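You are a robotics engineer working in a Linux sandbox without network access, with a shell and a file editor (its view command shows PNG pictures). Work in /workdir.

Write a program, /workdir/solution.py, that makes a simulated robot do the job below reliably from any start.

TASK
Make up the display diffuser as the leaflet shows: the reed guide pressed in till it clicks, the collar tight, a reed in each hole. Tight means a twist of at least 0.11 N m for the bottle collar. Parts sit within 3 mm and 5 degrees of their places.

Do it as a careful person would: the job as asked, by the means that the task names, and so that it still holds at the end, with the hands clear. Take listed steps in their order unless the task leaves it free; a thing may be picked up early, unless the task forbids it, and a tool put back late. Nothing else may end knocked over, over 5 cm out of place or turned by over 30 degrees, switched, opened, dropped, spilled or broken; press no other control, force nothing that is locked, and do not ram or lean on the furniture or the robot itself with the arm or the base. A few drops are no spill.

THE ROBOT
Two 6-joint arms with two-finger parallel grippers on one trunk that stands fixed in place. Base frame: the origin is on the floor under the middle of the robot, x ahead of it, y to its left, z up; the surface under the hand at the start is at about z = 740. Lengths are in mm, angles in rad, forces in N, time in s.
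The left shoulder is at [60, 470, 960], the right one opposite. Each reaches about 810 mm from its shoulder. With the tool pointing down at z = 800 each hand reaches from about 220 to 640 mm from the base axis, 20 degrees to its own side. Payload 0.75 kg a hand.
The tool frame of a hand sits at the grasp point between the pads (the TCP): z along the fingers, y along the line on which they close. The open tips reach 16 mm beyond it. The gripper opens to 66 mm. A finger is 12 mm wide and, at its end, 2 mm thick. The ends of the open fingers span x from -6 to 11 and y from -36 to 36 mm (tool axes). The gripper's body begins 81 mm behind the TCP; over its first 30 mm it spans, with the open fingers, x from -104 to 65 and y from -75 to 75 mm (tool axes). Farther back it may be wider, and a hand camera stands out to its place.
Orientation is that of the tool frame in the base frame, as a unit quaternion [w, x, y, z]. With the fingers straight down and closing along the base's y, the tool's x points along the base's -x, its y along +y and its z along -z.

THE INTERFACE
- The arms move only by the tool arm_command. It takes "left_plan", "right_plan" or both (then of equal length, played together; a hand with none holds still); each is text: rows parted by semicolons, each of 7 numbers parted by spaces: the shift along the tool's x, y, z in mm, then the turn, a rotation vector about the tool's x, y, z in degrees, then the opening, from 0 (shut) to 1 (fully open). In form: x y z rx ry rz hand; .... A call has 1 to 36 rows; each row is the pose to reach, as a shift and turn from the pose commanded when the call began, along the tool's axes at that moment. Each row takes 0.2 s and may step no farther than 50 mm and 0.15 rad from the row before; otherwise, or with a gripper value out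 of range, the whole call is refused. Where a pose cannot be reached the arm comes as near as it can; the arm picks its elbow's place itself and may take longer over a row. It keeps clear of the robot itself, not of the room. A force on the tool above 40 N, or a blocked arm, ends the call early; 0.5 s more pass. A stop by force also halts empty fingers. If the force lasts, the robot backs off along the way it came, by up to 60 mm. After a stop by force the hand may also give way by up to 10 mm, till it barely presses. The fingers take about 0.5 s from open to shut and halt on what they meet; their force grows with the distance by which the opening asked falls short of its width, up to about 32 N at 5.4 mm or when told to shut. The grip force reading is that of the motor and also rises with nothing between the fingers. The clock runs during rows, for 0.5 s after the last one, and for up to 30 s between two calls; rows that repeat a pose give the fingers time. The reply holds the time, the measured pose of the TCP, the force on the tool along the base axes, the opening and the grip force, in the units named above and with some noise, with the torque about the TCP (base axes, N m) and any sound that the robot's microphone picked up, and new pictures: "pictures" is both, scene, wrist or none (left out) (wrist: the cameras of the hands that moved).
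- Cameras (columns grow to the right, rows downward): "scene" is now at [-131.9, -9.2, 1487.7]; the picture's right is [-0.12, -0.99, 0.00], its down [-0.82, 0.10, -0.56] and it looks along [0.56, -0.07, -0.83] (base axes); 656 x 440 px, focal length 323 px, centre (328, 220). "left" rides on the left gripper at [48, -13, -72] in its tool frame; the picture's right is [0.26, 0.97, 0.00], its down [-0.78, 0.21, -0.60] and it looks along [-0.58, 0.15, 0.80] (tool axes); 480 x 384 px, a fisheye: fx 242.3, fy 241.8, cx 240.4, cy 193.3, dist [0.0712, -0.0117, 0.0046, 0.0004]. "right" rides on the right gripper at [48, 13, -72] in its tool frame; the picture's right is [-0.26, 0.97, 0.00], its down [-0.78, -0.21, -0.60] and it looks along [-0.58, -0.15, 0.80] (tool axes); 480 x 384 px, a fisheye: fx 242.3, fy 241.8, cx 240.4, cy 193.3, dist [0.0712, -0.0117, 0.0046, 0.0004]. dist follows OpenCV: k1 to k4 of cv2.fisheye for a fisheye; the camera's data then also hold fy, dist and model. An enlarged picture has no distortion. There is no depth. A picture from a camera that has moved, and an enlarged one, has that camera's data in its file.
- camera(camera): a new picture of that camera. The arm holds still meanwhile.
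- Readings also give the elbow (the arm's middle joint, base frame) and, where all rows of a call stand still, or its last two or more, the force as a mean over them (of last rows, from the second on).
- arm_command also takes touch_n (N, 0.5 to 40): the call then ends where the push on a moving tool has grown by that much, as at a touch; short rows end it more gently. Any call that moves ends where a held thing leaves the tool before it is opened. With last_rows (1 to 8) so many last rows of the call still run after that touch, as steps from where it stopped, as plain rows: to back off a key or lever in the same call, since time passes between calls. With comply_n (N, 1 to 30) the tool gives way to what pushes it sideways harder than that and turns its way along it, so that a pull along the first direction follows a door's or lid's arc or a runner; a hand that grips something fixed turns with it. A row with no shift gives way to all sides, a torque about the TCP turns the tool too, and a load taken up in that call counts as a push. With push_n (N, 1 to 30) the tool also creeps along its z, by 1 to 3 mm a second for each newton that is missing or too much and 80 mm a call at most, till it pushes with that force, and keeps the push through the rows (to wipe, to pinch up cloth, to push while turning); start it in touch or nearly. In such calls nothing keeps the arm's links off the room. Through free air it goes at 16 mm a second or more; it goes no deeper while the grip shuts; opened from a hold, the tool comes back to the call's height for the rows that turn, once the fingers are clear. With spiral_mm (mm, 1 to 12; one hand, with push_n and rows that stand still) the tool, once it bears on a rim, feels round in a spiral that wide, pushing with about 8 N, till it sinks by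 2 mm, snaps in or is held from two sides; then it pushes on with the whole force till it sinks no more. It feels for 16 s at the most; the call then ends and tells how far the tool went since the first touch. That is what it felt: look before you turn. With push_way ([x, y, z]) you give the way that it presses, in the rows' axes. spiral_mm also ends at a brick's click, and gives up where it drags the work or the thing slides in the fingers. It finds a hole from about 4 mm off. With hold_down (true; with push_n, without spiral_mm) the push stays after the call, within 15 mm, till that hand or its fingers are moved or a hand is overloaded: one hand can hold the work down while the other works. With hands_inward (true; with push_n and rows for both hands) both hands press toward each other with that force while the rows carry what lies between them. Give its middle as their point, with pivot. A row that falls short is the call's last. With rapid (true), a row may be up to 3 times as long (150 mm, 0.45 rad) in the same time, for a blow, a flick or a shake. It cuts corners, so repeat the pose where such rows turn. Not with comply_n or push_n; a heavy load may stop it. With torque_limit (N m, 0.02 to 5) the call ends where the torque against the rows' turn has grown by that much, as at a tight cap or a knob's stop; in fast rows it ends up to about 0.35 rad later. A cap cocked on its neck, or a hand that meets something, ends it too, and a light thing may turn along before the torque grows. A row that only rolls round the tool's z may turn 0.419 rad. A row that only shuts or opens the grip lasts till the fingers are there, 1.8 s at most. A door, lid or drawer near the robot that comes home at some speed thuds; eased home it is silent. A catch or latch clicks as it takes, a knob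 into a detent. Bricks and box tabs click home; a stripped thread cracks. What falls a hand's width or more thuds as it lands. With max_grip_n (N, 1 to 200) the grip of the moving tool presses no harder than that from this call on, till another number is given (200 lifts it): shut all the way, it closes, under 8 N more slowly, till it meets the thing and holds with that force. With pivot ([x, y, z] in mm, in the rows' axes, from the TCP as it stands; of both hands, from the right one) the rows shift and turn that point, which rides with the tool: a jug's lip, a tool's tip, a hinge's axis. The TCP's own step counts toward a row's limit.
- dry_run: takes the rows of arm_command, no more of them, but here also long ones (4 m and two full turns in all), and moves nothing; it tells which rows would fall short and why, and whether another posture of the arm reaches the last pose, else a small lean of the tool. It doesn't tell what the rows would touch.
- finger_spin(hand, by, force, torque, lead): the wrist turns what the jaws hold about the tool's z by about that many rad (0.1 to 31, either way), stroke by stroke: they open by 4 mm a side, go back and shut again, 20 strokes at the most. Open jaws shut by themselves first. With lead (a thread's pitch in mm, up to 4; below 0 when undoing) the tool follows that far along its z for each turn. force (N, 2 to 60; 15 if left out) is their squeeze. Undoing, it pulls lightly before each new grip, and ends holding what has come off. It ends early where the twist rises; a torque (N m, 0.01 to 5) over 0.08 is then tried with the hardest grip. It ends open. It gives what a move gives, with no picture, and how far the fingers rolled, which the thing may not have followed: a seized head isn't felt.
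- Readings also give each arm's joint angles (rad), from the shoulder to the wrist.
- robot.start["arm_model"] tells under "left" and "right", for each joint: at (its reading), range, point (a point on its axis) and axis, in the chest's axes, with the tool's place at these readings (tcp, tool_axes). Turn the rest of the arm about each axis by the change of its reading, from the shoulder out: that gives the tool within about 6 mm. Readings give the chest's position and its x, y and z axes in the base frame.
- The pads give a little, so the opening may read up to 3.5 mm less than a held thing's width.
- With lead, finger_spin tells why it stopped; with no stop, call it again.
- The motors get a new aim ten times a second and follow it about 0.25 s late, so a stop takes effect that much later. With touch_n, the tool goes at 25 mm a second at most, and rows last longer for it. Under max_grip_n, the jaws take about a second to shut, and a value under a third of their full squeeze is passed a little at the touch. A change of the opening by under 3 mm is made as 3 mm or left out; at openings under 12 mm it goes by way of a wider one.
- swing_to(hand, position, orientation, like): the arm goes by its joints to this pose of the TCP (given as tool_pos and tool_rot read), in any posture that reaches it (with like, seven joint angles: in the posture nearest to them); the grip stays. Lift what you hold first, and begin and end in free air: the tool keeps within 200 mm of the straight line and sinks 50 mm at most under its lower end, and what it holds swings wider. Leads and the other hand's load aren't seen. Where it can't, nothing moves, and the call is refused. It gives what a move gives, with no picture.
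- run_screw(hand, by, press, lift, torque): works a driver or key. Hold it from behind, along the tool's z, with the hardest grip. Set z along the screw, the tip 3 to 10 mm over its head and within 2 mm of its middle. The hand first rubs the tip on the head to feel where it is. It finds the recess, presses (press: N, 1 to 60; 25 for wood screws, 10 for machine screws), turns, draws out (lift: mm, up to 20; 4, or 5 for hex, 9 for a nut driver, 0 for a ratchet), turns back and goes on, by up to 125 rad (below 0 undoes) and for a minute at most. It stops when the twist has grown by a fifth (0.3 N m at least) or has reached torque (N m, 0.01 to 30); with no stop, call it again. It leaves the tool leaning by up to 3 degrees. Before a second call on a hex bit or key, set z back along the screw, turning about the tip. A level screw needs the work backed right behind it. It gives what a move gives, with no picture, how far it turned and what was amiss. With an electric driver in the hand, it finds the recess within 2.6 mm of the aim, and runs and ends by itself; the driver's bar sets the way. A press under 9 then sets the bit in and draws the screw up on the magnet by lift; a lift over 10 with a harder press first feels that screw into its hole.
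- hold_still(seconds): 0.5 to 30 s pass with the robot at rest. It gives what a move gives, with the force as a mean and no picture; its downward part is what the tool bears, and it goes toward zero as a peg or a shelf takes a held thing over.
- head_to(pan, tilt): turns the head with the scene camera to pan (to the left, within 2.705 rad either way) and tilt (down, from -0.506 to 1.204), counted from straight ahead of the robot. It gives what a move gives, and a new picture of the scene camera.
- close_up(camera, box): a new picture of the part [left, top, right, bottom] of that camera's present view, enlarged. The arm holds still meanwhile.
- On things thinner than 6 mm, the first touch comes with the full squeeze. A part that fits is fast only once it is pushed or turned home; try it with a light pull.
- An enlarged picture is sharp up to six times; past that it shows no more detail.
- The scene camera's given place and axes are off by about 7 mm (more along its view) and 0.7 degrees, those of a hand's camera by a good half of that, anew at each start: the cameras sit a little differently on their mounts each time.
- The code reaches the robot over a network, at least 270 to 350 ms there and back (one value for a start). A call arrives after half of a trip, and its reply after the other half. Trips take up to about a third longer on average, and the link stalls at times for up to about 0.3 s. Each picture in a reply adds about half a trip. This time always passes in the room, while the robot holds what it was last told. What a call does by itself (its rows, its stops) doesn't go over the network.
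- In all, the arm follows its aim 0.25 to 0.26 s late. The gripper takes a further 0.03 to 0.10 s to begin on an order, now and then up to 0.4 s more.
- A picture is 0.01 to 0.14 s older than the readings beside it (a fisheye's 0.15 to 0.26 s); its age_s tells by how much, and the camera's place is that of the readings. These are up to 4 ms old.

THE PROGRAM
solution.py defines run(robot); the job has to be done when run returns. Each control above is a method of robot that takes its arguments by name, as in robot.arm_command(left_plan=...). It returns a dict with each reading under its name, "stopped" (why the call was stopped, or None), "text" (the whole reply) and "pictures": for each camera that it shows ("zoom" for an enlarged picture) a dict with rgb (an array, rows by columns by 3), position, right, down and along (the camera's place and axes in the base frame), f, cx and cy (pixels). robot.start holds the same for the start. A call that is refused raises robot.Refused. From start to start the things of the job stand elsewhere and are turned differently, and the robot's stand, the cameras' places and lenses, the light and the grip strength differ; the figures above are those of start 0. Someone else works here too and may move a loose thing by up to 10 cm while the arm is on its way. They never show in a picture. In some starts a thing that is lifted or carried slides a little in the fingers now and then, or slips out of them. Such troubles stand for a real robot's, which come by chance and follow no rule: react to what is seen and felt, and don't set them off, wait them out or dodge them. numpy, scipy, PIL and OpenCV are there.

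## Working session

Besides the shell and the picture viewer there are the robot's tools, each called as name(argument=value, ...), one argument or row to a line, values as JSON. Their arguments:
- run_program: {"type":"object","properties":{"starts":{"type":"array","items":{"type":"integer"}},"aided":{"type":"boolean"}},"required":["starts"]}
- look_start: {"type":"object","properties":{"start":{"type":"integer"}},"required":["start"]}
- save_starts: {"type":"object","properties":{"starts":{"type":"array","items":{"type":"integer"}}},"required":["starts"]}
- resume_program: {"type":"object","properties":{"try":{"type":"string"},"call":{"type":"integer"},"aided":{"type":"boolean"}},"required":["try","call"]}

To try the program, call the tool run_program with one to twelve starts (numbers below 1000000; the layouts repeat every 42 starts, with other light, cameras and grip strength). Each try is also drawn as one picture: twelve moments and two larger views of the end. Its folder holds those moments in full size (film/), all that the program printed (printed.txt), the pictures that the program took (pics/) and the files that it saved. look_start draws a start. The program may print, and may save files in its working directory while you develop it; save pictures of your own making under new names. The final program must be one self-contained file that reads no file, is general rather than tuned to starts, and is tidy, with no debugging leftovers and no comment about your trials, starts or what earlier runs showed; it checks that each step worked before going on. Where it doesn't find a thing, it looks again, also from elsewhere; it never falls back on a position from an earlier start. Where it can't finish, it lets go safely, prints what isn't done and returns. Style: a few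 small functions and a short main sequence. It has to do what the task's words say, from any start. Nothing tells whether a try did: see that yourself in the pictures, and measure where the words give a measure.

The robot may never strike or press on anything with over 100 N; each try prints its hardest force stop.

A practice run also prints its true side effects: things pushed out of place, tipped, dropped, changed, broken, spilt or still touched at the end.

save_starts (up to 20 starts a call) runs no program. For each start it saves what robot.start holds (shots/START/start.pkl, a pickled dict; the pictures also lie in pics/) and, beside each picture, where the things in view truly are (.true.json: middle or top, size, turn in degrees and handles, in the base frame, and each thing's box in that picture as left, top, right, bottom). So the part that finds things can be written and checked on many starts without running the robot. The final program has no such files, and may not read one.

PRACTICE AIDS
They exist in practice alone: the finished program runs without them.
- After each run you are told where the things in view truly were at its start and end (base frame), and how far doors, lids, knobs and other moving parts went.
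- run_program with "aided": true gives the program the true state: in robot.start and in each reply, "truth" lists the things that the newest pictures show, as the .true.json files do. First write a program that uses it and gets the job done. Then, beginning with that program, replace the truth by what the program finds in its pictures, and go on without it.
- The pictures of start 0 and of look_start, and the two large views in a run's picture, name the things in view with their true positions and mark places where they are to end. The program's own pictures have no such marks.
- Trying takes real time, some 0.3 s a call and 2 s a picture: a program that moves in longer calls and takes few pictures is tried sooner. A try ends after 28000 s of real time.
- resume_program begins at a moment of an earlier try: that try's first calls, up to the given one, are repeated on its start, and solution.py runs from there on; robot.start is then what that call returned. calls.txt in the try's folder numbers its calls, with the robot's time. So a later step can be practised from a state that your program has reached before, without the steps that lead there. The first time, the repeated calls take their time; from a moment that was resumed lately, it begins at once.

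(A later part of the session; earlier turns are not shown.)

```bash
cd /workdir; cat src/p6_plan.py src/p7_hands.py
```

```text
# ---------------------------------------------------------------- planning

PAD = np.array([1.0, 0.0, 11.0])
SPINS = turn(np.outer(np.arange(48) * np.pi / 24, UP))
Pick = namedtuple('Pick', 'cost arm held p R')


def within(q):
    return np.all((q > LOWEST + [0.05, 0.05, 0.15, 0.05, 0.05, 0.05]) & (q < HIGHEST - 0.05), -1)


def strain(q):
    """How awkward a posture is."""
    elbow = np.maximum(1.0 - q[..., 2], 0) + np.maximum(q[..., 2] - 2.4, 0)
    wrist = 0.3 * np.abs(q[..., 3]) + 2 * np.maximum(0.5 - np.abs(q[..., 4]), 0) + 0.1 * np.abs(q[..., 5])
    return np.where(within(q), 4 * elbow ** 2 + wrist, np.inf)


def rate(bench, arm, p, R, opening, back=0.0, but=(), shown=None):
    """The cost of each of these tool poses; endless where the hand cannot be, or cannot come from so far back.

    shown is a point that the hand should not hide from the camera on the head.
    """
    lean = angle(R[..., 2], -UP)
    cost = np.maximum(*(strain(arm.joints(p - k * R[..., 2], R)) for k in (0, back)))
    cost = np.where(lean < 1.1, cost + 0.6 * lean + 2 * np.abs(R[..., 2, 1]), np.inf)
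    fit, points = np.isfinite(cost), hand_points(opening)
    if back:
        points = np.vstack([points, points[::3] - back / 2 * UP, points[::3] - back * UP])
    cloud = p[fit, None] + points @ np.swapaxes(R[fit], 1, 2)
    margin = np.minimum(3.0 - 0.07 * points[:, 2], 10)
    for body in bench.things(but):
        room = np.min(body.distance(cloud) - margin, -1)
        cost[fit] += np.where(room > -1.5, np.exp(-np.abs(room) / 6) + 3 * np.maximum(-room, 0), np.inf)
    if shown is not None:
        sight = unit(bench.scene.view.p - shown)
        aside = np.where((cloud - shown) @ sight > 25, length(np.cross(cloud - shown, sight)), np.inf)
        cost[fit] += 2 * np.exp(-aside.min(-1) / 15)
    return cost


def viewing(arm, target, distance, R):
    """Where the TCP is when the hand's camera has a target well in view."""
    return target - np.asarray(distance)[..., None] * (R @ unit([-0.3, 0.1 * arm.side, 0.95])) - R @ arm.mount[0]


def vantage(bench, arms, target, distance, radius, but=()):
    """The arm and the pose from which a ball round a point is best seen."""
    azimuth, pitch, far = grid(np.arange(12) * np.pi / 6, np.arange(-0.75, 0.8, 0.25), distance * np.array([1, 1.3, 1.7]))
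    R, rim, options = facing(azimuth, pitch), circle(target, radius, 8)[0], []
    for rank, arm in enumerate(arms):
        p = viewing(arm, target, far, R)
        eyes = p + R @ arm.mount[0]
        sights = rim[:, None] + unit(eyes[:, None] - rim)[:, :, None] * np.arange(10, 160, 10)[:, None]
        hidden = np.mean(bench.room(sights, but).min(-1) < 2, -1)
        cost = rate(bench, arm, p - 15 * UP, R, JAWS) + 2 * far / distance + 6 * hidden + 0.3 * rank
        options.append((cost.min(), rank, p[cost.argmin()], R[cost.argmin()]))
    cost, rank, p, R = min(options)
    if not np.isfinite(cost):
        raise Setback('no hand can get a look')
    return arms[rank], p, R


def opening_for(shape):
    return min(2 * shape.radius + 15, JAWS)


def run_up(held):
    """How far the hand draws back to be clear of what it holds."""
    return max(35 - held.hull()[:, 2].min(), 35) if held.shape is not REED else 40.0


def lean_of(held):
    """By how much the tool leans when it holds this part upright."""
    return np.arctan2(-held.axis[0], -held.axis[2])


def picks(bench, arm, part, leans):
    """The best way to take a part for each of these leans of the tool against the part's axis."""
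    axes = facing(bearing(part.axis), np.pi - angle(part.axis, UP)) @ SPINS
    but = [part, bench.table, bench.felt] if part.shape is REED else [part]
    found = []
    for lean in leans:
        for rank, height in enumerate(part.shape.grips):
            own = facing(0, lean).T
            held, R = Body(part.shape, PAD - height * own[:, 2], own), axes @ own.T
            p = part.p - R @ held.p
            cost = rate(bench, arm, p, R, opening_for(part.shape), run_up(held), but) + rank
            if np.isfinite(cost.min()):
                found.append(Pick(cost.min(), arm, held, p[cost.argmin()], R[cost.argmin()]))
                break
    return found


def placings(held, centre, tilt):
    """The tool poses, all round, at which a held part has its middle at this point and this tilt."""
    lean = lean_of(held)
    R = facing(0, lean - np.copysign(tilt, lean))
    R = SPINS @ turn_onto(R @ held.axis, R @ facing(0, lean)[2]) @ R
    return centre - R @ held.p, R


def best_placing(bench, arm, held, centre, tilt, but=(), shown=None):
    """The cost and the tool pose of the best way to bring a held part there; a lying one must be takable from its top."""
    p, R = placings(held, centre, tilt)
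    cost = rate(bench, arm, p, R, opening_for(held.shape), run_up(held), but, shown)
    if tilt == np.pi / 2:
        cost = cost + np.roll(cost, len(SPINS) // 2) / 2
    return cost.min(), p[cost.argmin()], R[cost.argmin()]


def free_spots(bench, arms, but=()):
    """Level, roomy places that these arms reach with ease, the best first."""
    places = bench.board.centre + box(np.arange(-140, 161, 20), np.arange(-300, 301, 20), 0) @ bench.board.R.T
    rim = bench.felt.distance(places + 400 * UP)
    places[:, 2] = bench.floor(places)
    room = np.minimum(bench.room(places + 12 * UP, [bench.table, bench.felt, *but]), 2 * np.abs(rim))
    far = np.max([length((places - arm.shoulder)[:, :2]) for arm in arms], 0)
    cost = np.exp((55 - room) / 25) + (np.maximum(far - 480, 0) / 100) ** 2 + 0.3 * (rim > 0)
    spots = []
    while len(spots) < 5 and np.isfinite(cost.min()):
        spots.append(places[cost.argmin()])
        cost[(length(places - spots[-1]) < 50) | (room < 40)] = np.inf
    return spots


def best_stop(bench, arms, held, but=()):
    """The cost, pose and tilt at which the first of these arms best puts a part down, as upright as it can."""
    spots = free_spots(bench, arms, but)
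    for tilt in (0, np.pi / 2, np.pi):
        if abs(abs(lean_of(held)) - tilt) < 1.1:
            middle = held.shape.radius if tilt == np.pi / 2 else held.shape.height / 2
            cost, p, R = min(((cost + 0.2 * rank, p, R) for rank, spot in enumerate(spots) for cost, p, R in
                              [best_placing(bench, arms[0], held, spot + middle * UP, tilt, but)]), key=lambda one: one[0])
            if np.isfinite(cost):
                return cost + 4 * tilt, p, R
    return np.inf, None, None


def nearest_first(bench, point):
    return sorted(bench.arms, key=lambda arm: length((point - arm.shoulder)[:2]))


def next_move(bench, part, centre, most_lean):
    """The best way to take a part, and whether it can be fitted from that hold or has to be put down first."""
    arms, moves = nearest_first(bench, centre), []
    builders = [arm for arm in arms if arm is arms[0] or length((centre - arm.shoulder)[:2]) < 540]
    leans = [lean for lean in np.radians(np.arange(-175, 181, 5)) if abs(abs(lean) - angle(part.axis, UP)) < 1.1]
    for pick in sorted((pick for arm in arms for pick in picks(bench, arm, part, leans)), key=lambda pick: pick.cost):
        lean, least = abs(lean_of(pick.held)), min([move[0] for move in moves], default=np.inf)
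        if pick.arm in builders and lean < most_lean and pick.cost < least:
            cost = best_placing(bench, pick.arm, pick.held, centre, 0, [part, bench.parts.get(BOTTLE)], centre + part.shape.foot)[0]
            moves.append((pick.cost + cost + 2 * lean, pick, True))
        if pick.cost + 4 < least:
            moves.append((pick.cost + best_stop(bench, [pick.arm, arms[0]], pick.held, [part])[0] + 4, pick, False))
    cost, *move = min(moves, key=lambda move: move[0], default=[np.inf])
    if not np.isfinite(cost):
        raise Setback('no hand can take the %s' % part.shape.name)
    return move


def way_to(bench, arm, goal, lowest):
    """Joint angles that lead to the goal, no higher above this level than it takes to keep clear of everything."""
    points = np.vstack([hand_points(round(max(arm.width, arm.opening)))] + ([arm.held.hull()] if arm.held else []))
    ways = []
    for level, inward in zip(*grid(lowest + np.array([0, 30, 60, 100, 150, 220]), (0, 70))):
        stops = [arm.q, goal]
        for q in stops[:2]:
            p, R = arm.pose(q)
            rise = max(level - (p + points @ R.T)[:, 2].min(), 0)
            stops.insert(-1, np.clip(arm.joints(p + [-inward, 0, rise], R, q), LOWEST + 0.1, HIGHEST - 0.05) if rise + inward else q)
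        p, R = arm.pose(np.vstack([np.linspace(a, b, count) for a, b, count in zip(stops, stops[1:], (6, 24, 6))]))
        room = bench.room(p[:, None] + points @ np.swapaxes(R, 1, 2)).min(1)
        wanted = np.minimum(np.minimum(room[0] + 0.2 * length(p - p[0]), room[-1] + 0.2 * length(p - p[-1])), 30)
        ways.append((max(np.max(wanted - room), 3), len(ways), stops[1:]))
        if ways[-1][0] == 3:
            break
    return min(ways)[2]

# ---------------------------------------------------------------- moving and looking

def travel(bench, arm, p, R):
    """Take a hand to a pose, clear of everything on the bench."""
    goal = arm.joints(p, R)
    stops = way_to(bench, arm, goal, TABLE + (25 if arm.held else 130))
    if not arm.follow(np.repeat(arm.aims(stops), 2, 0)):
        raise Setback('the %s arm was stopped on its way' % arm.name)
    arm.swing(goal)


def parking(arm):
    return arm.shoulder + [250, 0, 90], facing(0, 0)


def park(bench, but=()):
    """Get the arms out of the way."""
    for arm in bench.arms:
        if arm not in but and not arm.parked:
            travel(bench, arm, *parking(arm))
            arm.parked = True


def visit(bench, arm, p, R, opening=JAWS, staying=None):
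    park(bench, [arm, staying])
    arm.grip(opening)
    travel(bench, arm, p, R)


def calibrate(bench, arm):
    """Look at the board from postures that differ as much as they can."""
    board = bench.board
    swing, pitch, roll, along, far = grid([-0.6, 0, 0.6], [-0.3, 0, 0.3, 0.6], [-0.9, 0, 0.9], [-100, 0, 100], [230, 320])
    target = board.seat + along[:, None] * board.R[:, 1]
    R = facing(bearing(target - arm.shoulder) + swing, pitch, roll + swing)
    p = viewing(arm, target, far, R)
    q = arm.joints(p, R)
    q = q[within(q) & (q[:, 2] < 2.3) & (q[:, 4] > 0.5) & (p[:, 2] > 900) & (p[:, 1] * arm.side > -200) &
          (p[:, 0] > 260) & (p[:, 0] < board.centre[0] + 110)]
    spread = q * [3, 2, 2, 1.5, 1.5, 0.7]
    choice, gaps = length(spread - spread.mean(0)).argmin(), np.inf
    for _ in range(min(len(q), 14)):
        visit(bench, arm, *arm.pose(q[choice]))
        arm.look(board)
        if len(arm.sightings) == 8:
            return
        gaps = np.minimum(gaps, length(spread - spread[choice]))
        choice = gaps.argmax()
    if len(arm.sightings) < 4:
        raise Failed('the %s hand cannot make out the board' % arm.name)


def set_up(robot):
    arms = [Arm(robot, 'left'), Arm(robot, 'right')]
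    for arm in arms:
        arm.swing(arm.joints(*parking(arm)))
        arm.parked = True
    bench = Bench(Scene(robot), arms)
    for arm in arms:
        calibrate(bench, arm)
    return bench


def plain(body):
    """Whether the pictures leave no doubt about this fit."""
    return body.merit > 3.2 and body.merit * body.support > 2.1


def look_at(bench, point, distance, radius, but=()):
    """A close-up from the hand that sees a point best."""
    arm, p, R = vantage(bench, nearest_first(bench, point), point, distance, 20, but)
    visit(bench, arm, p, R)
    return arm.picture(point, radius).without(arm.solids()[:2])


def lookouts(bench):
    """Sets of pictures of the table: from the head, then from the hands, first of what the platform hides."""
    park(bench)
    yield bench.tiles()
    x, y = bench.board.centre[:2]
    strip = box(bench.platform.p[0] + 30, y + np.array([200, 60, -80, -220, 340]), FELT + 11)
    rest = box([x - 100, x + 20, x + 140], y + np.array([100, -100, 300, -300]), FELT + 11)
    for point in [*strip, *rest]:
        try:
            yield [look_at(bench, point, 260, 125)]
        except Setback:
            continue


def inspect(bench, guess):
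    """The part that a hand's camera finds where it is guessed to be, or None."""
    shape = guess.shape
    bench.parts[shape] = guess
    view = look_at(bench, guess.p, 170 + shape.height / 2, 1.5 * shape.size + 20, [guess])
    rivals = [shape] if shape is BOTTLE else [GUIDE, COLLAR]
    rough = [guess] + [bench.resting(view, rival, guess.p, 0.3 * shape.height + 8) for rival in rivals]
    part = max((search_near([view], body, 4, 0.08) for body in rough), key=lambda body: body.merit)
    return part if part.shape is shape and plain(part) else None


def locate(bench, shape):
    """Find a part: where it was last seen, or else wherever the cameras show it."""
    if bench.sure and shape in bench.parts:
        return bench.parts[shape]
    part = shape in bench.parts and inspect(bench, bench.parts[shape])
    places = lookouts(bench)
    while not part:
        bench.parts.pop(shape, None)
        views = next(places, None)
        if views is None:
            raise Failed('the %s is nowhere to be seen' % shape.name)
        guesses = bench.guesses(views, shape, 10)[:3] if len(views) > 1 else bench.guesses(views, shape, 5)[:1]
        part = next(filter(None, (inspect(bench, guess) for guess in guesses if guess.merit > 1.8)), None)
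    bench.parts[shape], bench.sure = part, True
    return part


def misplacement(view, body, rise):
    """How far from its known place a picture shows an upright body that may be so far off in height, or None."""
    steps = np.arange(-8, 9)
    seen = search([view], [body], box(steps, steps, 0), 0.8, [2, 2, rise, 0.001, 0.001, 0.001], 1)
    return seen.p - body.p if seen.support > 0.45 and seen.count > 30 else None


def anchored(bench, arm, eye, target, around, radius, hide=()):
    """Close-ups from the head and from the hand eye that agree on where the target stands."""
    far, near = (camera.picture(around, radius).without(arm.solids()) for camera in (bench.scene, eye))
    moved = misplacement(far.without(hide), target, 0.01)
    if moved is not None:
        bench.shift_plinth(moved * (1 - UP))
    stack = [body.hull() for body in bench.parts.values()]
    for body, rise, hidden in ((bench.plinth, 1.5, [*hide, *stack]), (target, 0.01, hide)):
        error = misplacement(near.without(hidden), body, rise)
        if error is not None:
            near = near.placed(near.p - error, near.R)
            eye.errors[12:15] -= error
    if error is None:
        raise Setback('the %s is not where it was' % target.shape.name)
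    return [near] if moved is None else [far, near]


# ---------------------------------------------------------------- taking and putting

def clasp(arm, part, held, R):
    """From a little way back, bring the pads round a part and shut them."""
    p, way = part.p - R @ held.p, R[:, 2]
    if not (arm.glide(p - run_up(held) * way, R) and arm.glide(p - 12 * way, R)):
        raise Setback('the hand was stopped on its way to the %s' % part.shape.name)
    arm.poise(p - 6 * way, R, way=way, within=1.0)
    if not arm.feel(6 * way):
        arm.ease()
    arm.grip(0)
    arm.rest()
    if not 1.0 < arm.width / part.shape.radius < 2.3:
        raise Setback('the fingers have not got the %s' % part.shape.name)
    arm.carry(part)


def take(bench, pick, part, staying=None):
    """Look at a part once more from just above it, take it and lift it."""
    arm, held, shape = pick.arm, pick.held, part.shape
    visit(bench, arm, pick.p - run_up(held) * pick.R[:, 2], pick.R, opening_for(shape), staying)
    if shape is REED:
        view, steps = arm.picture(part.at(70 * UP), 50).without(arm.solids()[:2]), np.arange(-9, 10)
        turned = [Body(REED, part.p, turn(yaw * UP) @ part.R) for yaw in (0, -0.02, 0.02)]
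        seen = search([view], turned, box(steps, steps, 0), 0.8, [2, 2, 0.3, 0.002, 0.002, 0.02], 3)
    else:
        seen = search_near([arm.picture(part.p, 1.25 * shape.size + 14).without(arm.solids()[:2])], part, 7, 0.06)
    if seen.support < 0.5 or seen.count < 30:
        raise Setback('the %s is no longer where it was' % shape.name)
    clasp(arm, seen, held, turn_onto(part.axis, seen.axis) @ pick.R)
    p, R = arm.pose()
    arm.glide(p - 40 * R[:, 2], R)


def check_grip(arm):
    """See how the part lies in the hand."""
    part = arm.carried()
    view = arm.picture(part.p, 1.25 * part.shape.size + 14).without(arm.solids()[:2])
    seen = search_near([view], arm.carried(), 5, 0.1)
    if seen.support > 0.45:
        arm.carry(seen)


def let_go(bench, arm):
    """Open the fingers and draw back from the part."""
    arm.ease()
    part, back = arm.carried(), run_up(arm.held)
    p, R = arm.pose()
    arm.grip(opening_for(part.shape))
    arm.glide(p - back * R[:, 2], R)
    bench.parts[part.shape] = part


def put_down(bench, arm, taker):
    """Put the held part on a free place where the taker reaches it, as upright as can be."""
    _, p, R = best_stop(bench, [arm, taker], arm.held)
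    if p is None:
        raise Setback('there is no place to put the %s down' % arm.held.shape.name)
    travel(bench, arm, p + 20 * UP, R)
    arm.poise(p + 7 * UP, R, within=2.0)
    arm.feel(-16 * UP)
    let_go(bench, arm)


def fetch(bench, shape, centre, most_lean):
    """Get a part into a hand that can fit it with its middle at this point; on the way it is put down and turned as needed."""
    for _ in range(6):
        part = locate(bench, shape)
        pick, direct = next_move(bench, part, centre, most_lean)
        take(bench, pick, part)
        del bench.parts[shape]
        check_grip(pick.arm)
        if direct:
            return pick.arm
        put_down(bench, pick.arm, nearest_first(bench, centre)[0])
        bench.sure = False
    raise Setback('the %s will not stand upright' % shape.name)


def upright(arm, R, point):
    """The tool pose, near to these axes, at which the held part stands upright with its foot at a point."""
    R = turn_onto(R @ arm.held.axis, UP) @ R
    return point - R @ arm.held.at(arm.held.shape.foot), R


def lower_into(bench, arm, target, height, depth, least):
    """Line the held part up over a rim so high above the target's middle, and lower it till it stops, at least so deep."""
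    shape, rim = arm.held.shape, target.p + height * UP
    others = [body for body in bench.parts.values() if length((body.p - rim)[:2]) < 20 and body is not target]
    _, _, R = best_placing(bench, arm, arm.held, rim - depth * UP - shape.foot, 0, [target, *others], rim)
    travel(bench, arm, *upright(arm, R, rim + 16 * UP))
    for attempt in range(8):
        around, hide = (arm.carried().p + target.p) / 2, [body.hull() for body in (arm.carried(), *others)]
        views = anchored(bench, arm, arm, target, around, target.shape.size + 40, hide)
        arm.carry(search_near(views, arm.carried(), 4, 0.05))
        rim, foot = target.p + height * UP, arm.held.at(shape.foot)
        p, R = upright(arm, R, rim + 5 * UP)
        miss = length(arm.off(p, R, foot)[:2])
        if miss > 0.5 or not attempt:
            arm.poise(p, R, foot)
        if miss < 1.5 and attempt:
            arm.feel(-(depth + 11) * UP)
            if rim[2] - arm.carried().at(shape.foot)[2] > (least if attempt < 3 else min(least, 4)):
                return
            arm.poise(p, R, foot)
    raise Setback('the %s does not go in' % shape.name)
```

```bash
cd /workdir; cat src/p8_job.py; cat dev/hook.py; cat dev/mk.sh dev/tr.sh
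```

```text
# ---------------------------------------------------------------- the job

THREAD_PITCH, TIGHT = 3.0, 0.16
BOTTLE_HEIGHT, NECK, GUIDE_HEIGHT, COLLAR_HEIGHT = 43.0, 43.0, 43.5, 41.5


def height_on(bench, arm, shape, target, height):
    """How high above the target's middle two cameras show a part, if it stands straight there."""
    hide = [body.hull() for body in bench.parts.values() if body.shape is not target.shape]
    views = anchored(bench, arm, arm, target, target.p + height / 2 * UP, target.shape.size + 40, hide)
    seen = search_near(views, Body(shape, target.p + height * UP), 4, 0.05)
    if seen.support < 0.4 or length((seen.p - target.p)[:2]) > 3 or angle(seen.axis, UP) > 0.15:
        raise Setback('the %s does not sit straight on the %s' % (shape.name, target.shape.name))
    bench.parts[shape] = Body(shape, seen.p)
    return seen.p[2] - target.p[2]


def on_neck(bench, shape):
    part, bottle = locate(bench, shape), bench.parts[BOTTLE]
    return length((part.p - bottle.p)[:2]) < 6 and angle(part.axis, UP) < 0.2


def seat_bottle(bench):
    plinth = bench.plinth
    arm = fetch(bench, BOTTLE, plinth.p + BOTTLE_HEIGHT * UP, 0.75)
    lower_into(bench, arm, plinth, 17, 17, 13)
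    let_go(bench, arm)
    if abs(height_on(bench, arm, BOTTLE, plinth, BOTTLE_HEIGHT) - BOTTLE_HEIGHT) > 2.5:
        raise Setback('the bottle is not down in the recess')
    bench.parts[BOTTLE].p[2] = plinth.p[2] + BOTTLE_HEIGHT


def press_home(bench, arm, bottle):
    """Press on the middle of the guide with the shut fingers till it clicks, or bears more than the click takes."""
    spin, lean = grid(np.arange(24) * np.pi / 12, np.arange(-0.4, 0.41, 0.1))
    R, face = facing(spin, lean), (GUIDE_HEIGHT + GUIDE.height / 2) * UP
    tips = np.column_stack([3 + 5 * np.clip(lean / 0.1, -1, 1), 0 * lean, 0 * lean + 16.5])
    hand = face - np.einsum('nij,nj->ni', R, tips)
    best = np.argmin(rate(bench, arm, bottle.p + hand, R, 0, 30, [bottle, bench.parts[GUIDE]]) + np.abs(lean))
    hand, R, tip = hand[best], R[best], tips[best]
    visit(bench, arm, bottle.p + hand + 30 * UP, R)
    height_on(bench, arm, GUIDE, bottle, GUIDE_HEIGHT + 1)
    arm.grip(0)
    arm.poise(bottle.p + hand + 6 * UP, R, tip, within=1.0)
    arm.feel(-14 * UP)
    forces = [0.0, 0.0]
    while len(forces) < 30 and min(forces[-2:]) < (12 if 'snap' in arm.heard else 32) and arm.bear(2.0, bottle.p + face, tip):
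        forces.append(arm.force[2])
    arm.ease()
    arm.glide(bottle.p + hand + 30 * UP, R)
    arm.grip(JAWS)
    if 'snap' not in arm.heard and max(forces) < 30:
        raise Setback('the reed guide has not clicked')


def seat_guide(bench):
    bottle = bench.parts[BOTTLE]
    arm = nearest_first(bench, bottle.p)[0]
    if not on_neck(bench, GUIDE):
        arm = fetch(bench, GUIDE, bottle.p + GUIDE_HEIGHT * UP, 0.45)
        arm.heard = ''
        lower_into(bench, arm, bottle, NECK, 6, 3)
        let_go(bench, arm)
    press_home(bench, arm, bottle)
    if height_on(bench, arm, GUIDE, bottle, GUIDE_HEIGHT) > GUIDE_HEIGHT + 3:
        raise Setback('the reed guide has not gone home')
    bench.parts[GUIDE].p = bottle.p + GUIDE_HEIGHT * UP


def twist(arm, press, most):
    """Turn the held collar clockwise as far as the arm goes, bearing down on it; true if it got tight."""
    (p, R), middle, path = arm.pose(), arm.carried().p, [arm.q]
    for turned in np.arange(0.1, most, 0.1):
        Q = turn(-turned * UP)
        q = arm.joints(middle + Q @ (p - middle) - turned / (2 * np.pi) * THREAD_PITCH * UP, Q @ R, path[-1])
        if not within(q):
            break
        path.append(q)
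    for share in (0.5, 1):
        arm.load = -share * press
        arm.follow([path[0] + arm.sag(path[0])])
    aims, twists, tight = arm.aims(path), [], False
    for k in range(1, len(aims), 4):
        free = arm.follow(aims[k:k + 4])
        twists.append(arm.torque[2])
        tight = len(twists) > 2 and np.mean(twists[-3:]) > arm.drag + TIGHT and min(twists[-3:]) > arm.drag + TIGHT / 2
        if tight or not free:
            break
    arm.load, arm.twists = 0.0, twists
    if len(twists) > 2:
        arm.drag = min(arm.drag, np.median(twists))
    return tight


def best_stroke(bench, arm, collar):
    """The hold on the collar, and the tool's axes, from which the hand can turn it far with little lean."""
    spins, strokes = bearing(collar.p - arm.shoulder) + np.arange(2.4, -2.41, -0.1), []
    for lean in np.arange(0, 0.61, 0.1):
        own = facing(0, lean).T
        held, R = Body(COLLAR, PAD * UP - COLLAR.grips[0] * own[:, 2], own), facing(spins, lean)
        p = collar.p - R @ held.p
        free = np.isfinite(rate(bench, arm, p, R, opening_for(COLLAR), run_up(held), bench.parts.values()))
        bounds = np.flatnonzero(np.diff(np.r_[0, free, 0])).reshape(-1, 2)
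        strokes += [(0.1 * (end - start - 1) - 4 * lean, 0.1 * (end - start - 1), held, R[start]) for start, end in bounds]
    if not strokes:
        raise Failed('no hand can turn the collar')
    return max(strokes, key=lambda stroke: stroke[0])[1:]


def tighten(bench, arm, bottle):
    """Turn the collar, stroke by stroke, till it is down and the twist has risen enough; once down, bear on it harder."""
    tight, press = False, 19
    for _ in range(24):
        collar = bench.parts[COLLAR]
        span, held, R = best_stroke(bench, arm, collar)
        if not tight:
            visit(bench, arm, collar.p - R @ held.p - run_up(held) * R[:, 2], R, opening_for(COLLAR))
        height = height_on(bench, arm, COLLAR, bottle, max(collar.p[2] - bottle.p[2], COLLAR_HEIGHT))
        if tight and height < COLLAR_HEIGHT + 2.5:
            return
        if tight:
            raise Setback('the collar is stuck before it is down')
        clasp(arm, Body(COLLAR, bottle.p + max(height, COLLAR_HEIGHT) * UP), held, R)
        tight = twist(arm, press, span)
        let_go(bench, arm)
        press = min(press + 2 * (height < COLLAR_HEIGHT + 1), 27)
    raise Setback('the collar does not get tight')


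def screw_collar(bench):
    bottle = bench.parts[BOTTLE]
    arm = nearest_first(bench, bottle.p)[0]
    if not on_neck(bench, COLLAR):
        arm = fetch(bench, COLLAR, bottle.p + (COLLAR_HEIGHT + 6) * UP, 0.45)
        lower_into(bench, arm, bottle, GUIDE_HEIGHT + GUIDE.height / 2, 16, 5)
        twist(arm, 10, 2.5)
        let_go(bench, arm)
    tighten(bench, arm, bottle)
    bench.parts[COLLAR].p = bottle.p + COLLAR_HEIGHT * UP


def watch(bench, watcher):
    """Put a hand's camera beside the bottle, across the sight of the head's."""
    R = facing(-watcher.side * np.pi / 2, 0.3)
    travel(bench, watcher, bench.parts[COLLAR].p + [0, 200 * watcher.side, 160] - R @ watcher.mount[0], R)


def find_holes(bench, arm, watcher):
    """The top of the guide, turned so that its holes lie where the pictures are darkest."""
    collar = bench.parts[COLLAR]
    views = anchored(bench, arm, watcher, collar, collar.p + 10 * UP, 35)
    mouths = [Body(MOUTH, collar.p + 10 * UP, turn(yaw * UP)) for yaw in np.radians(np.arange(0, 72, 3))]
    mouth = min(mouths, key=lambda mouth: sum(view.sample(view.tone, view.project(mouth.at(MOUTH.holes - UP))).sum()
                                              for view in views))
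    mouth = search(views, [mouth], np.zeros((1, 3)), 0.8, [1, 1, 0.01, 0.001, 0.001, 0.05], 1)
    if mouth.support < 0.4:
        raise Setback('the holes of the guide are not to be seen')
    return mouth


def find_reeds(bench):
    """Look for the reeds that are still loose."""
    for views in lookouts(bench):
        bench.lying = bench.reeds_in(views)[:len(MOUTH.holes) - len(bench.standing)]
        bench.lying = [reed for reed in bench.lying if reed.merit > 0.45]
        if bench.lying:
            return
    raise Failed('a reed is nowhere to be seen')


def take_reed(bench, arm, watcher):
    """Take the loose reed that is easiest to take, by one of its ends."""
    ways = []
    for k, reed in enumerate(list(bench.lying)):
        for R in (reed.R, reed.R * [1, -1, -1]):
            bench.lying[k] = Body(REED, reed.p, R)
            ways += [(pick.cost + 2 * abs(lean_of(pick.held) - np.pi / 2) - 3 * reed.merit, k, R, pick)
                     for pick in picks(bench, arm, bench.lying[k], np.radians([60, 75, 90, 105]))]
        bench.lying[k] = reed
    if not ways:
        raise Setback('no reed can be taken')
    _, k, R, pick = min(ways, key=lambda way: way[0])
    aside = (pick.p[1] - bench.plinth.p[1]) * arm.side > 60
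    take(bench, pick, Body(REED, bench.lying.pop(k).p, R), watcher if aside else None)


def hanging(arm, point):
    """The tool pose at which the held reed hangs straight down with its tip at a point."""
    p = point
    for _ in range(3):
        p, R = upright(arm, facing(bearing(p - arm.shoulder - arm.errors[12:15]), lean_of(arm.held)), point)
    return p, R


def sight_reed(bench, arm, watcher, mouth):
    """See from two sides how the reed hangs; true if it was about as thought."""
    reed, bunch = arm.carried(), mouth.p + COLLAR.corners * [0.65, 0.65, 5] + 60 * UP
    views = anchored(bench, arm, watcher, mouth, mouth.p + 70 * UP, 115, [body.hull() for body in (reed, *bench.standing)])
    views = [view.without([bunch] if bench.standing else []) for view in views]
    pad, across, steps = reed.at(REED.grips[0] * UP), arm.pose()[1][:, 1], np.arange(-8, 9)
    swings = [turn(a * across + b * np.cross(across, UP)) for a, b, _ in box(np.arange(-0.2, 0.21, 0.02), (-0.02, 0, 0.02), 0)]
    seen = search(views, [Body(REED, pad + Q @ (reed.p - pad), Q @ reed.R) for Q in swings], box(steps, steps, 0), 1.0,
                  [2, 2, 0.01, 0.02, 0.02, 0.02], 4)
    if len(views) < 2 or seen.support < 0.5:
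        return False
    arm.carry(seen)
    return angle(seen.axis, reed.axis) < 0.03


def stand_reed(bench, arm, watcher, mouth, hole):
    """Lower the held reed through a hole of the mouth and let it go."""
    beside = mouth.p + [-28, 28 * arm.side, 28]
    travel(bench, arm, *hanging(arm, beside))
    for _ in range(8):
        if sight_reed(bench, arm, watcher, mouth):
            arm.glide(*hanging(arm, mouth.at(hole) + 20 * UP))
            arm.poise(*hanging(arm, mouth.at(hole) + 9 * UP), arm.held.at(REED.foot))
            if arm.feel(-22 * UP):
                break
            arm.glide(*hanging(arm, mouth.at(hole) + 25 * UP))
        arm.glide(*hanging(arm, beside))
    else:
        raise Setback('the reed does not go into its hole')
    p, R = hanging(arm, mouth.at(hole) - 70 * UP)
    arm.glide(p, R, step=6)
    arm.grip(14)
    back = heading(bearing(-R[:, 2]))
    arm.glide(p + 25 * UP + 10 * back, R)
    arm.glide(p + 50 * UP + 100 * back, R)


def standing_reed(bench, arm, watcher, mouth, hole):
    """The reed that stands in a hole, or None."""
    hulls = [reed.hull() for reed in bench.standing]
    views = anchored(bench, arm, watcher, mouth, mouth.p + 55 * UP, 80, hulls)
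    views = [view.without([*hulls, bench.parts[COLLAR].hull(), bench.parts[BOTTLE].hull()]) for view in views]
    leans = np.arange(-0.08, 0.081, 0.02)
    reeds = [Body(REED, mouth.at(hole) + 10 * R[:, 2], R) for R in turn(box(leans, leans, 0))]
    reed = search(views, reeds, box((-1, 0, 1), (-1, 0, 1), 0), 0.8, [1, 1, 0.01, 0.02, 0.02, 0.02], 3)
    return reed if reed.support > 0.5 and reed.count > 30 else None


def add_reed(bench):
    """Stand a reed in the free hole that is farthest from the arm."""
    arm, watcher = nearest_first(bench, bench.rails[1].p)
    if not bench.lying:
        find_reeds(bench)
    if not bench.mouth:
        watch(bench, watcher)
        bench.mouth = find_holes(bench, arm, watcher)
        bench.holes = sorted(MOUTH.holes, key=lambda hole: -length(bench.mouth.at(hole) - arm.shoulder))
    hole = bench.holes[len(bench.standing)]
    take_reed(bench, arm, watcher)
    if watcher.parked:
        watch(bench, watcher)
    stand_reed(bench, arm, watcher, bench.mouth, hole)
    reed = standing_reed(bench, arm, watcher, bench.mouth, hole)
    if not reed:
        raise Setback('the reed does not stand in its hole')
    bench.standing.append(reed)


def recover(bench):
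    """After a setback, put down what is held and get the hands up."""
    for arm in bench.arms:
        try:
            if arm.held:
                put_down(bench, arm, arm)
        except Setback as setback:
            print('Setback:', setback)
        if arm.lost and arm.lost.shape is not REED:
            bench.parts[arm.lost.shape] = bench.fallen(arm.lost)
        if not arm.parked:
            arm.grip(max(arm.opening, min(arm.width + 20, JAWS)))
            p, R = arm.pose()
            arm.glide(p - 30 * R[:, 2], R)
        arm.lost = None
    park(bench)
    bench.sure, bench.lying = False, []


def survey(bench):
    for shape in (BOTTLE, GUIDE, COLLAR):
        locate(bench, shape)


def persevere(bench, step, tries=6):
    """Do a step, and after a setback do it again."""
    for attempt in range(tries):
        try:
            if not (bench.find_plinth(0) or attempt == 0 or bench.find_plinth(120)):
                raise Setback('the plinth is not to be seen')
            return step(bench)
        except Setback as setback:
            print('Setback:', setback)
            recover(bench)
    raise Failed('too many setbacks')


def build(bench, steps):
    """Work through the steps, and strike each off when it is done."""
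    try:
        while steps:
            persevere(bench, steps[0][0])
            del steps[0]
    except Failed:
        recover(bench)
        raise
    park(bench)


def run(robot):
    steps = [(survey, 'finding the parts'), (seat_bottle, 'the bottle'), (seat_guide, 'the reed guide'),
             (screw_collar, 'the collar')] + [(add_reed, 'a reed')] * len(MOUTH.holes)
    try:
        build(set_up(robot), steps)
    except (Failed, Setback, robot.Refused) as reason:
        print('Stopped: %s. Not done: %s.' % (reason, ', '.join(name for _, name in steps) or 'parking the arms'))

import pickle, time, io, os, sys, traceback, functools, builtins
np.set_printoptions(precision=2, suppress=True, linewidth=200)
NAMES={'bottle':'diffuser bottle','reed guide':'reed guide','collar':'bottle collar','plinth':'teak plinth'}
class Recorder:
    def __init__(s, robot):
        s.r=robot; s.start=robot.start; s.Refused=robot.Refused; s.log=[]; s.truth={}; s.t=0; s.n=0; s.reeds=[]; s.note(robot.start); s.depth=0; s.bench=None; s.f=open('trace.txt','w'); s.k=0
    def note(s,r):
        s.t=r.get('time',s.t)
        if r.get('truth'): s.reeds=[o for o in r['truth'] if o['name']=='diffuser reed']
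        for o in r.get('truth') or []: s.truth[o['name']]=dict(o,t=s.t)
    def say(s,*a): s.f.write('%4d %6.1f %s%s\n'%(s.n,s.t,' '*s.depth,' '.join(map(str,a)))); s.f.flush()
    def __getattr__(s,name):
        def f(**kw):
            try: r=getattr(s.r,name)(**kw)
            except s.Refused as e: s.n+=1; s.say('REFUSED',name,str(e)[:200]); raise
            s.n+=1; s.log.append((name,kw,dict(r,n=s.n,pictures={k:dict(v,rgb=cv2.imencode('.jpg',v['rgb'],[1,93])[1]) for k,v in (r.get('pictures') or {}).items()}))); s.note(r)
            extra=[l for l in r['text'].split('\n') if l and not l.startswith(('left_','right_','time','chest','head pan','left joints','right joints'))]
            if r['stopped'] or (extra and name in('arm_command','hold_still')): s.say('!!',name,r['stopped'] or '',' | '.join(extra)[:200])
            return r
        return f
    def mark(s,tag,**kw): s.log.append(('mark',{'tag':tag},dict(kw,n=s.n)))
    def save(s): pickle.dump(s.log,open('log.pkl','wb'))
    def keep(s,name,obj):
        G=globals()
        class P(pickle.Pickler):
            def persistent_id(_,o):
                if o is s: return 'robot'
                if isinstance(o,(type,Shape,Plinth,Leaflet,Mouth)) :
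                    for k,v in G.items():
                        if v is o and (not isinstance(o,type) or o.__module__==G['__name__']): return k
            def reducer_override(_,o):
                if not isinstance(o,(type,Shape,Recorder,tuple)) and type(o).__module__==G['__name__'] and hasattr(o,'__dict__') and not callable(o): return (object.__new__,(type(o),),o.__dict__)
                return NotImplemented
        with open('state_%d.pkl'%s.n,'wb') as f: P(f).dump((s.n,s.truth,name,obj))
        s.say('KEPT',name)
    def load(s,path):
        G=globals()
        class U(pickle.Unpickler):
            def persistent_load(_,k): return s if k=='robot' else G[k]
        s.n,s.truth,name,obj=U(open(path,'rb')).load(); return name,obj
REC=None
def shift_():
    t=REC.truth.get('diffuser parts board')
    return np.r_[REC.bench.board.centre[:2]-t['centre'][:2],0] if t and REC.bench else np.zeros(3)
def brief(o):
    if isinstance(o,Body):
        n=getattr(o.shape,'name','block'); x='%s@%s tilt %.1f'%(n,(o.p-shift_()).round(1),np.degrees(angle(o.axis,UP)))
        return x+(' m%.1f s%.2f n%d'%(o.merit,getattr(o,'support',0),getattr(o,'count',0)) if hasattr(o,'merit') else '')
    if isinstance(o,Arm): return o.name
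    if isinstance(o,Pick): return 'pick(%s cost %.1f lean %.0f grip %.1f)'%(o.arm.name,o.cost,np.degrees(lean_of(o.held)),(PAD-o.held.p)@o.held.axis)
    if isinstance(o,Shape): return o.name
    if isinstance(o,np.ndarray): return str(o.round(1)) if o.shape==(3,) else 'z'+str(o[:,2]) if o.shape==(3,3) else str(o) if o.size<7 else ''
    if isinstance(o,(float,np.floating)): return '%.2f'%o
    if isinstance(o,(int,bool,np.bool_,str)): return str(o)
    if isinstance(o,(list,tuple)): return '['+', '.join(filter(None,map(brief,o[:12])))+']'
    return ''
def true_of(name):
    t=REC.truth.get(NAMES.get(name))
    return 'TRUE %s tilt %s yaw %s'%(t['centre'],t['tilt'],t['yaw']) if t and t['t']>REC.t-8 else ''
def traced(fn,name,enter=True):
    @functools.wraps(fn)
    def w(*a,**k):
        head='%s(%s)'%(name,', '.join(filter(None,map(brief,a))))
        if enter: REC.say(head)
        REC.depth+=1
        try: r=fn(*a,**k)
        except Exception as e: REC.depth-=1; REC.say('xx',name,type(e).__name__,e); raise
        REC.depth-=1
        if not enter: REC.say(head,'->',brief(r))
        elif r is not None: REC.say('=',name,brief(r))
        return r
    return w
def overlay(views,body,tag):
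    ims=[]
    for v in views:
        im=v.rgb.copy(); im[v.hidden>0,2]=120
        for u in v.project(body.at(body.shape.edges((v.p-body.p)@body.R)[0])):
            if np.abs(u).max()<3000: cv2.circle(im,tuple(np.int32(u*16)),16,(0,255,0),-1,cv2.LINE_AA,4)
        ims.append(cv2.resize(im,None,fx=384/len(im),fy=384/len(im),interpolation=cv2.INTER_AREA))
    im=np.hstack(ims); cv2.putText(im,'%d %s m%.1f s%.2f'%(REC.n,tag,body.merit,body.support),(5,30),0,.6,(255,255,0),2); REC.k+=1
    cv2.imwrite('f%04d_%03d.jpg'%(REC.n,REC.k),im[...,::-1])
def instrument():
    G=globals()
    for n in 'travel calibrate inspect locate anchored clasp take check_grip let_go put_down fetch lower_into height_on press_home twist best_stroke tighten find_holes find_reeds take_reed sight_reed stand_reed standing_reed recover watch'.split()+EXTRA:
        if n in G: G[n]=traced(G[n],n)
    for n in ('feel','grip'): setattr(Arm,n,traced(getattr(Arm,n),n,False))
    Bench.guesses=traced(Bench.guesses,'guesses',False); Bench.reeds_in=traced(Bench.reeds_in,'reeds_in',False)
    poise=Arm.poise
    def poise_(arm,p,R,tip=np.zeros(3),*a,**k):
        n=REC.n; r=poise(arm,p,R,tip,*a,**k); REC.say('poise',arm.name,'tries',REC.n-n,'miss',arm.off(p,R,tip),'F',arm.force,'q',arm.q); return r
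    Arm.poise=poise_
    feel=Arm.feel
    def feel_(arm,*a,**k):
        p=arm.pose()[0]; r=feel(arm,*a,**k); REC.say(' went',arm.pose()[0]-p,'F',arm.force,'w',arm.width); return r
    Arm.feel=feel_
    bear=Arm.bear
    def bear_(arm,*a,**k):
        r=bear(arm,*a,**k); REC.say('bear',arm.pose()[0]-shift_(),'F',arm.force,arm.heard); return r
    Arm.bear=bear_
    tw=G['twist']
    def tw_(arm,*a):
        r=tw(arm,*a); REC.say('twists',np.array(arm.twists).tolist(),'drag',arm.drag,'F',arm.force); return r
    G['twist']=tw_
    search0=G['search']
    def search_(views,bodies,*a):
        t=time.process_time(); r=search0(views,bodies,*a); who=sys._getframe(1).f_code.co_name
        if who=='search_near': who=sys._getframe(2).f_code.co_name
        if who=='<genexpr>': who=sys._getframe(3).f_code.co_name
        if who!='resting':
            REC.say('fit',who,len(views),brief(r),'d',(r.p-bodies[0].p).round(1),true_of(r.shape.name),'%.1fs'%(time.process_time()-t)); overlay(views,r,who)
            REC.mark('fit',who=who,name=r.shape.name,p=r.p,R=r.R,p0=bodies[0].p,R0=bodies[0].R,views=[(v.call,v.p,v.R,np.packbits(v.hidden>0)) for v in views],truth=dict(REC.truth),reeds=REC.reeds,shift=shift_())
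        return r
    G['search']=search_
    vinit=View.__init__
    def vinit_(v,pic): vinit(v,pic); v.call=REC.n
    View.__init__=vinit_
    binit=Bench.__init__
    def binit_(b,*a): binit(b,*a); REC.bench=b; REC.say('board',b.board.centre,'shift',shift_())
    Bench.__init__=binit_
    pers=G['persevere']
    def pers_(bench,step,*a,**k):
        name=getattr(step,'__name__','step'); REC.keep(name,bench); REC.say('STEP',name); t=REC.t
        r=pers(bench,step,*a,**k); REC.times.append('%s %.0f'%(name.split('_')[-1],REC.t-t)); REC.save()
        if name==STOP_AFTER: raise KeyboardInterrupt
        return r
    G['persevere']=pers_
    def print_(*a): builtins.print('t%.0f'%REC.t,*a); REC.say('PRINT',*a)
    G['print']=print_
RESUME,STOP_AFTER,EXTRA=None,None,[]
run0=run
def run(robot):
    global REC
    REC=Recorder(robot); REC.times=[]; instrument(); G=globals()
    if RESUME:
        import glob
        for path in glob.glob(RESUME):
            name,bench=REC.load(path)
            if all(np.allclose(a.reply[a.name+'_joint angles'],robot.start[a.name+'_joint angles'],atol=0.004) for a in bench.arms): break
        REC.bench=bench; G['set_up']=lambda robot:bench; build0=G['build']
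        def build_(bench,steps):
            del steps[:[s[0].__name__ for s in steps].index(name)+len(bench.standing)]; return build0(bench,steps)
        G['build']=build_
    try: run0(REC)
    except KeyboardInterrupt: pass
    except Exception: builtins.print(''.join(traceback.format_exc().splitlines(True)[-7:])); REC.say(traceback.format_exc())
    finally: REC.save(); builtins.print('t=%.0f calls %d'%(REC.t,REC.n),'; '.join(REC.times))
#!/bin/bash
cd /workdir; f=""; for e in "$@"; do f="$f dev/$e.py"; done
cat src/p*.py dev/hook.py $f > solution.py; python3 -m py_compile solution.py
#!/bin/bash
# tr.sh RUN t0 t1 [width]
awk -v a=$2 -v b=$3 '$2>=a && $2<=b' /workdir/runs/$1/trace.txt | grep -v "travel(\|^.\{12\} *grip(\|= anchored\|best_stroke(\|anchored(\| feel(\|= locate\|KEPT" | sed 's/, collar@\[[^]]*\] tilt [0-9.]*, z/ z/; s/  */ /g; s/ [0-9.]*s$//' | cut -c1-${4:-170}
```

```bash
cd /workdir; for s in 0 2 3 5 7 8 10 11 13 14 17 19; do echo "== $s"; cat runs/028_start$s/printed.txt | cut -c1-200 | head -30; done
```

```text
== 0
t1303 Setback: the reed is no longer where it was
t=1571 calls 842 survey 270; bottle 93; guide 104; collar 298; reed 119; reed 92; reed 91; reed 160; reed 103
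== 2
t357 Setback: the bottle is no longer where it was
t730 Setback: the bottle does not go in
t1380 Setback: the reed guide does not go in
t1522 Setback: the bottle is not where it was
t1782 Setback: the reed guide does not go in
t1896 Setback: the bottle is not where it was
t1912 Setback: the reed guide has slipped out of the fingers
t2362 Setback: the bottle is not where it was
t2546 Setback: the collar does not sit straight on the bottle
t2617 Setback: the collar is no longer where it was
t=3882 calls 2007 survey 93; bottle 630; guide 1247; collar 1147; reed 117; reed 83; reed 87; reed 106; reed 95
== 3
t505 Setback: the collar is no longer where it was
t=1311 calls 755 survey 95; bottle 77; guide 100; collar 331; reed 114; reed 80; reed 89; reed 92; reed 93
== 5
t652 Setback: the bottle will not stand upright
t898 Setback: the bottle is no longer where it was
t1210 Setback: the bottle will not stand upright
t1802 Setback: the bottle will not stand upright
t2050 Setback: the bottle is no longer where it was
t2605 Setback: the bottle will not stand upright
t2615 Stopped: too many setbacks. Not done: the bottle, the reed guide, the collar, a reed, a reed, a reed, a reed, a reed.
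t=2615 calls 1509 survey 96
== 7
t996 Setback: the reed does not stand in its hole
t1357 Setback: the reed does not go into its hole
t1359 Setback: there is no place to put the reed down
t1682 Setback: the reed does not go into its hole
t1683 Setback: there is no place to put the reed down
t1703 Stopped: the right arm was stopped on its way. Not done: a reed, a reed, a reed, a reed, a reed.
t=1703 calls 969 survey 97; bottle 94; guide 104; collar 361
== 8
t1564 Setback: the reed is no longer where it was
t=1718 calls 926 survey 101; bottle 155; guide 267; collar 372; reed 124; reed 92; reed 98; reed 102; reed 146
== 10
t399 Setback: the bottle is no longer where it was
t1223 Setback: the reed does not stand in its hole
t1570 Setback: the reed does not go into its hole
t1572 Setback: there is no place to put the reed down
t1629 Setback: the fingers have not got the reed
t1908 Setback: the reed does not go into its hole
t2266 Setback: the reed does not go into its hole
t2268 Setback: there is no place to put the reed down
t2574 Setback: the reed does not go into its hole
t2576 Setback: there is no place to put the reed down
t2601 Stopped: too many setbacks. Not done: a reed, a reed, a reed, a reed, a reed.
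t=2601 calls 1483 survey 143; bottle 184; guide 258; collar 301
== 11
t866 Setback: the bottle is not where it was
t=1471 calls 798 survey 97; bottle 118; guide 105; collar 425; reed 125; reed 86; reed 92; reed 87; reed 95
== 13
t1523 Setback: the reed does not stand in its hole
t1553 Setback: no reed can be taken
t1553 Setback: no reed can be taken
t1553 Setback: no reed can be taken
t1553 Setback: no reed can be taken
t1553 Setback: no reed can be taken
t1553 Stopped: too many setbacks. Not done: a reed.
t=1553 calls 877 survey 119; bottle 99; guide 215; collar 376; reed 124; reed 88; reed 92; reed 84
== 14
t1540 Setback: the reed is no longer where it was
t=1693 calls 941 survey 97; bottle 88; guide 326; collar 407; reed 125; reed 81; reed 79; reed 89; reed 147
== 17
t=1351 calls 763 survey 86; bottle 125; guide 114; collar 265; reed 153; reed 106; reed 85; reed 90; reed 83
== 19
t342 Setback: the bottle is no longer where it was
t726 Setback: the reed guide does not go in
t1602 Setback: the reed does not stand in its hole
t1651 Setback: the reed is no longer where it was
t1681 Setback: the reed is no longer where it was
t1714 Setback: the reed is no longer where it was
t1745 Setback: the reed is no longer where it was
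t1776 Setback: the reed is no longer where it was
t1788 Stopped: too many setbacks. Not done: a reed, a reed, a reed.
t=1788 calls 975 survey 91; bottle 215; guide 364; collar 396; reed 137; reed 97
```

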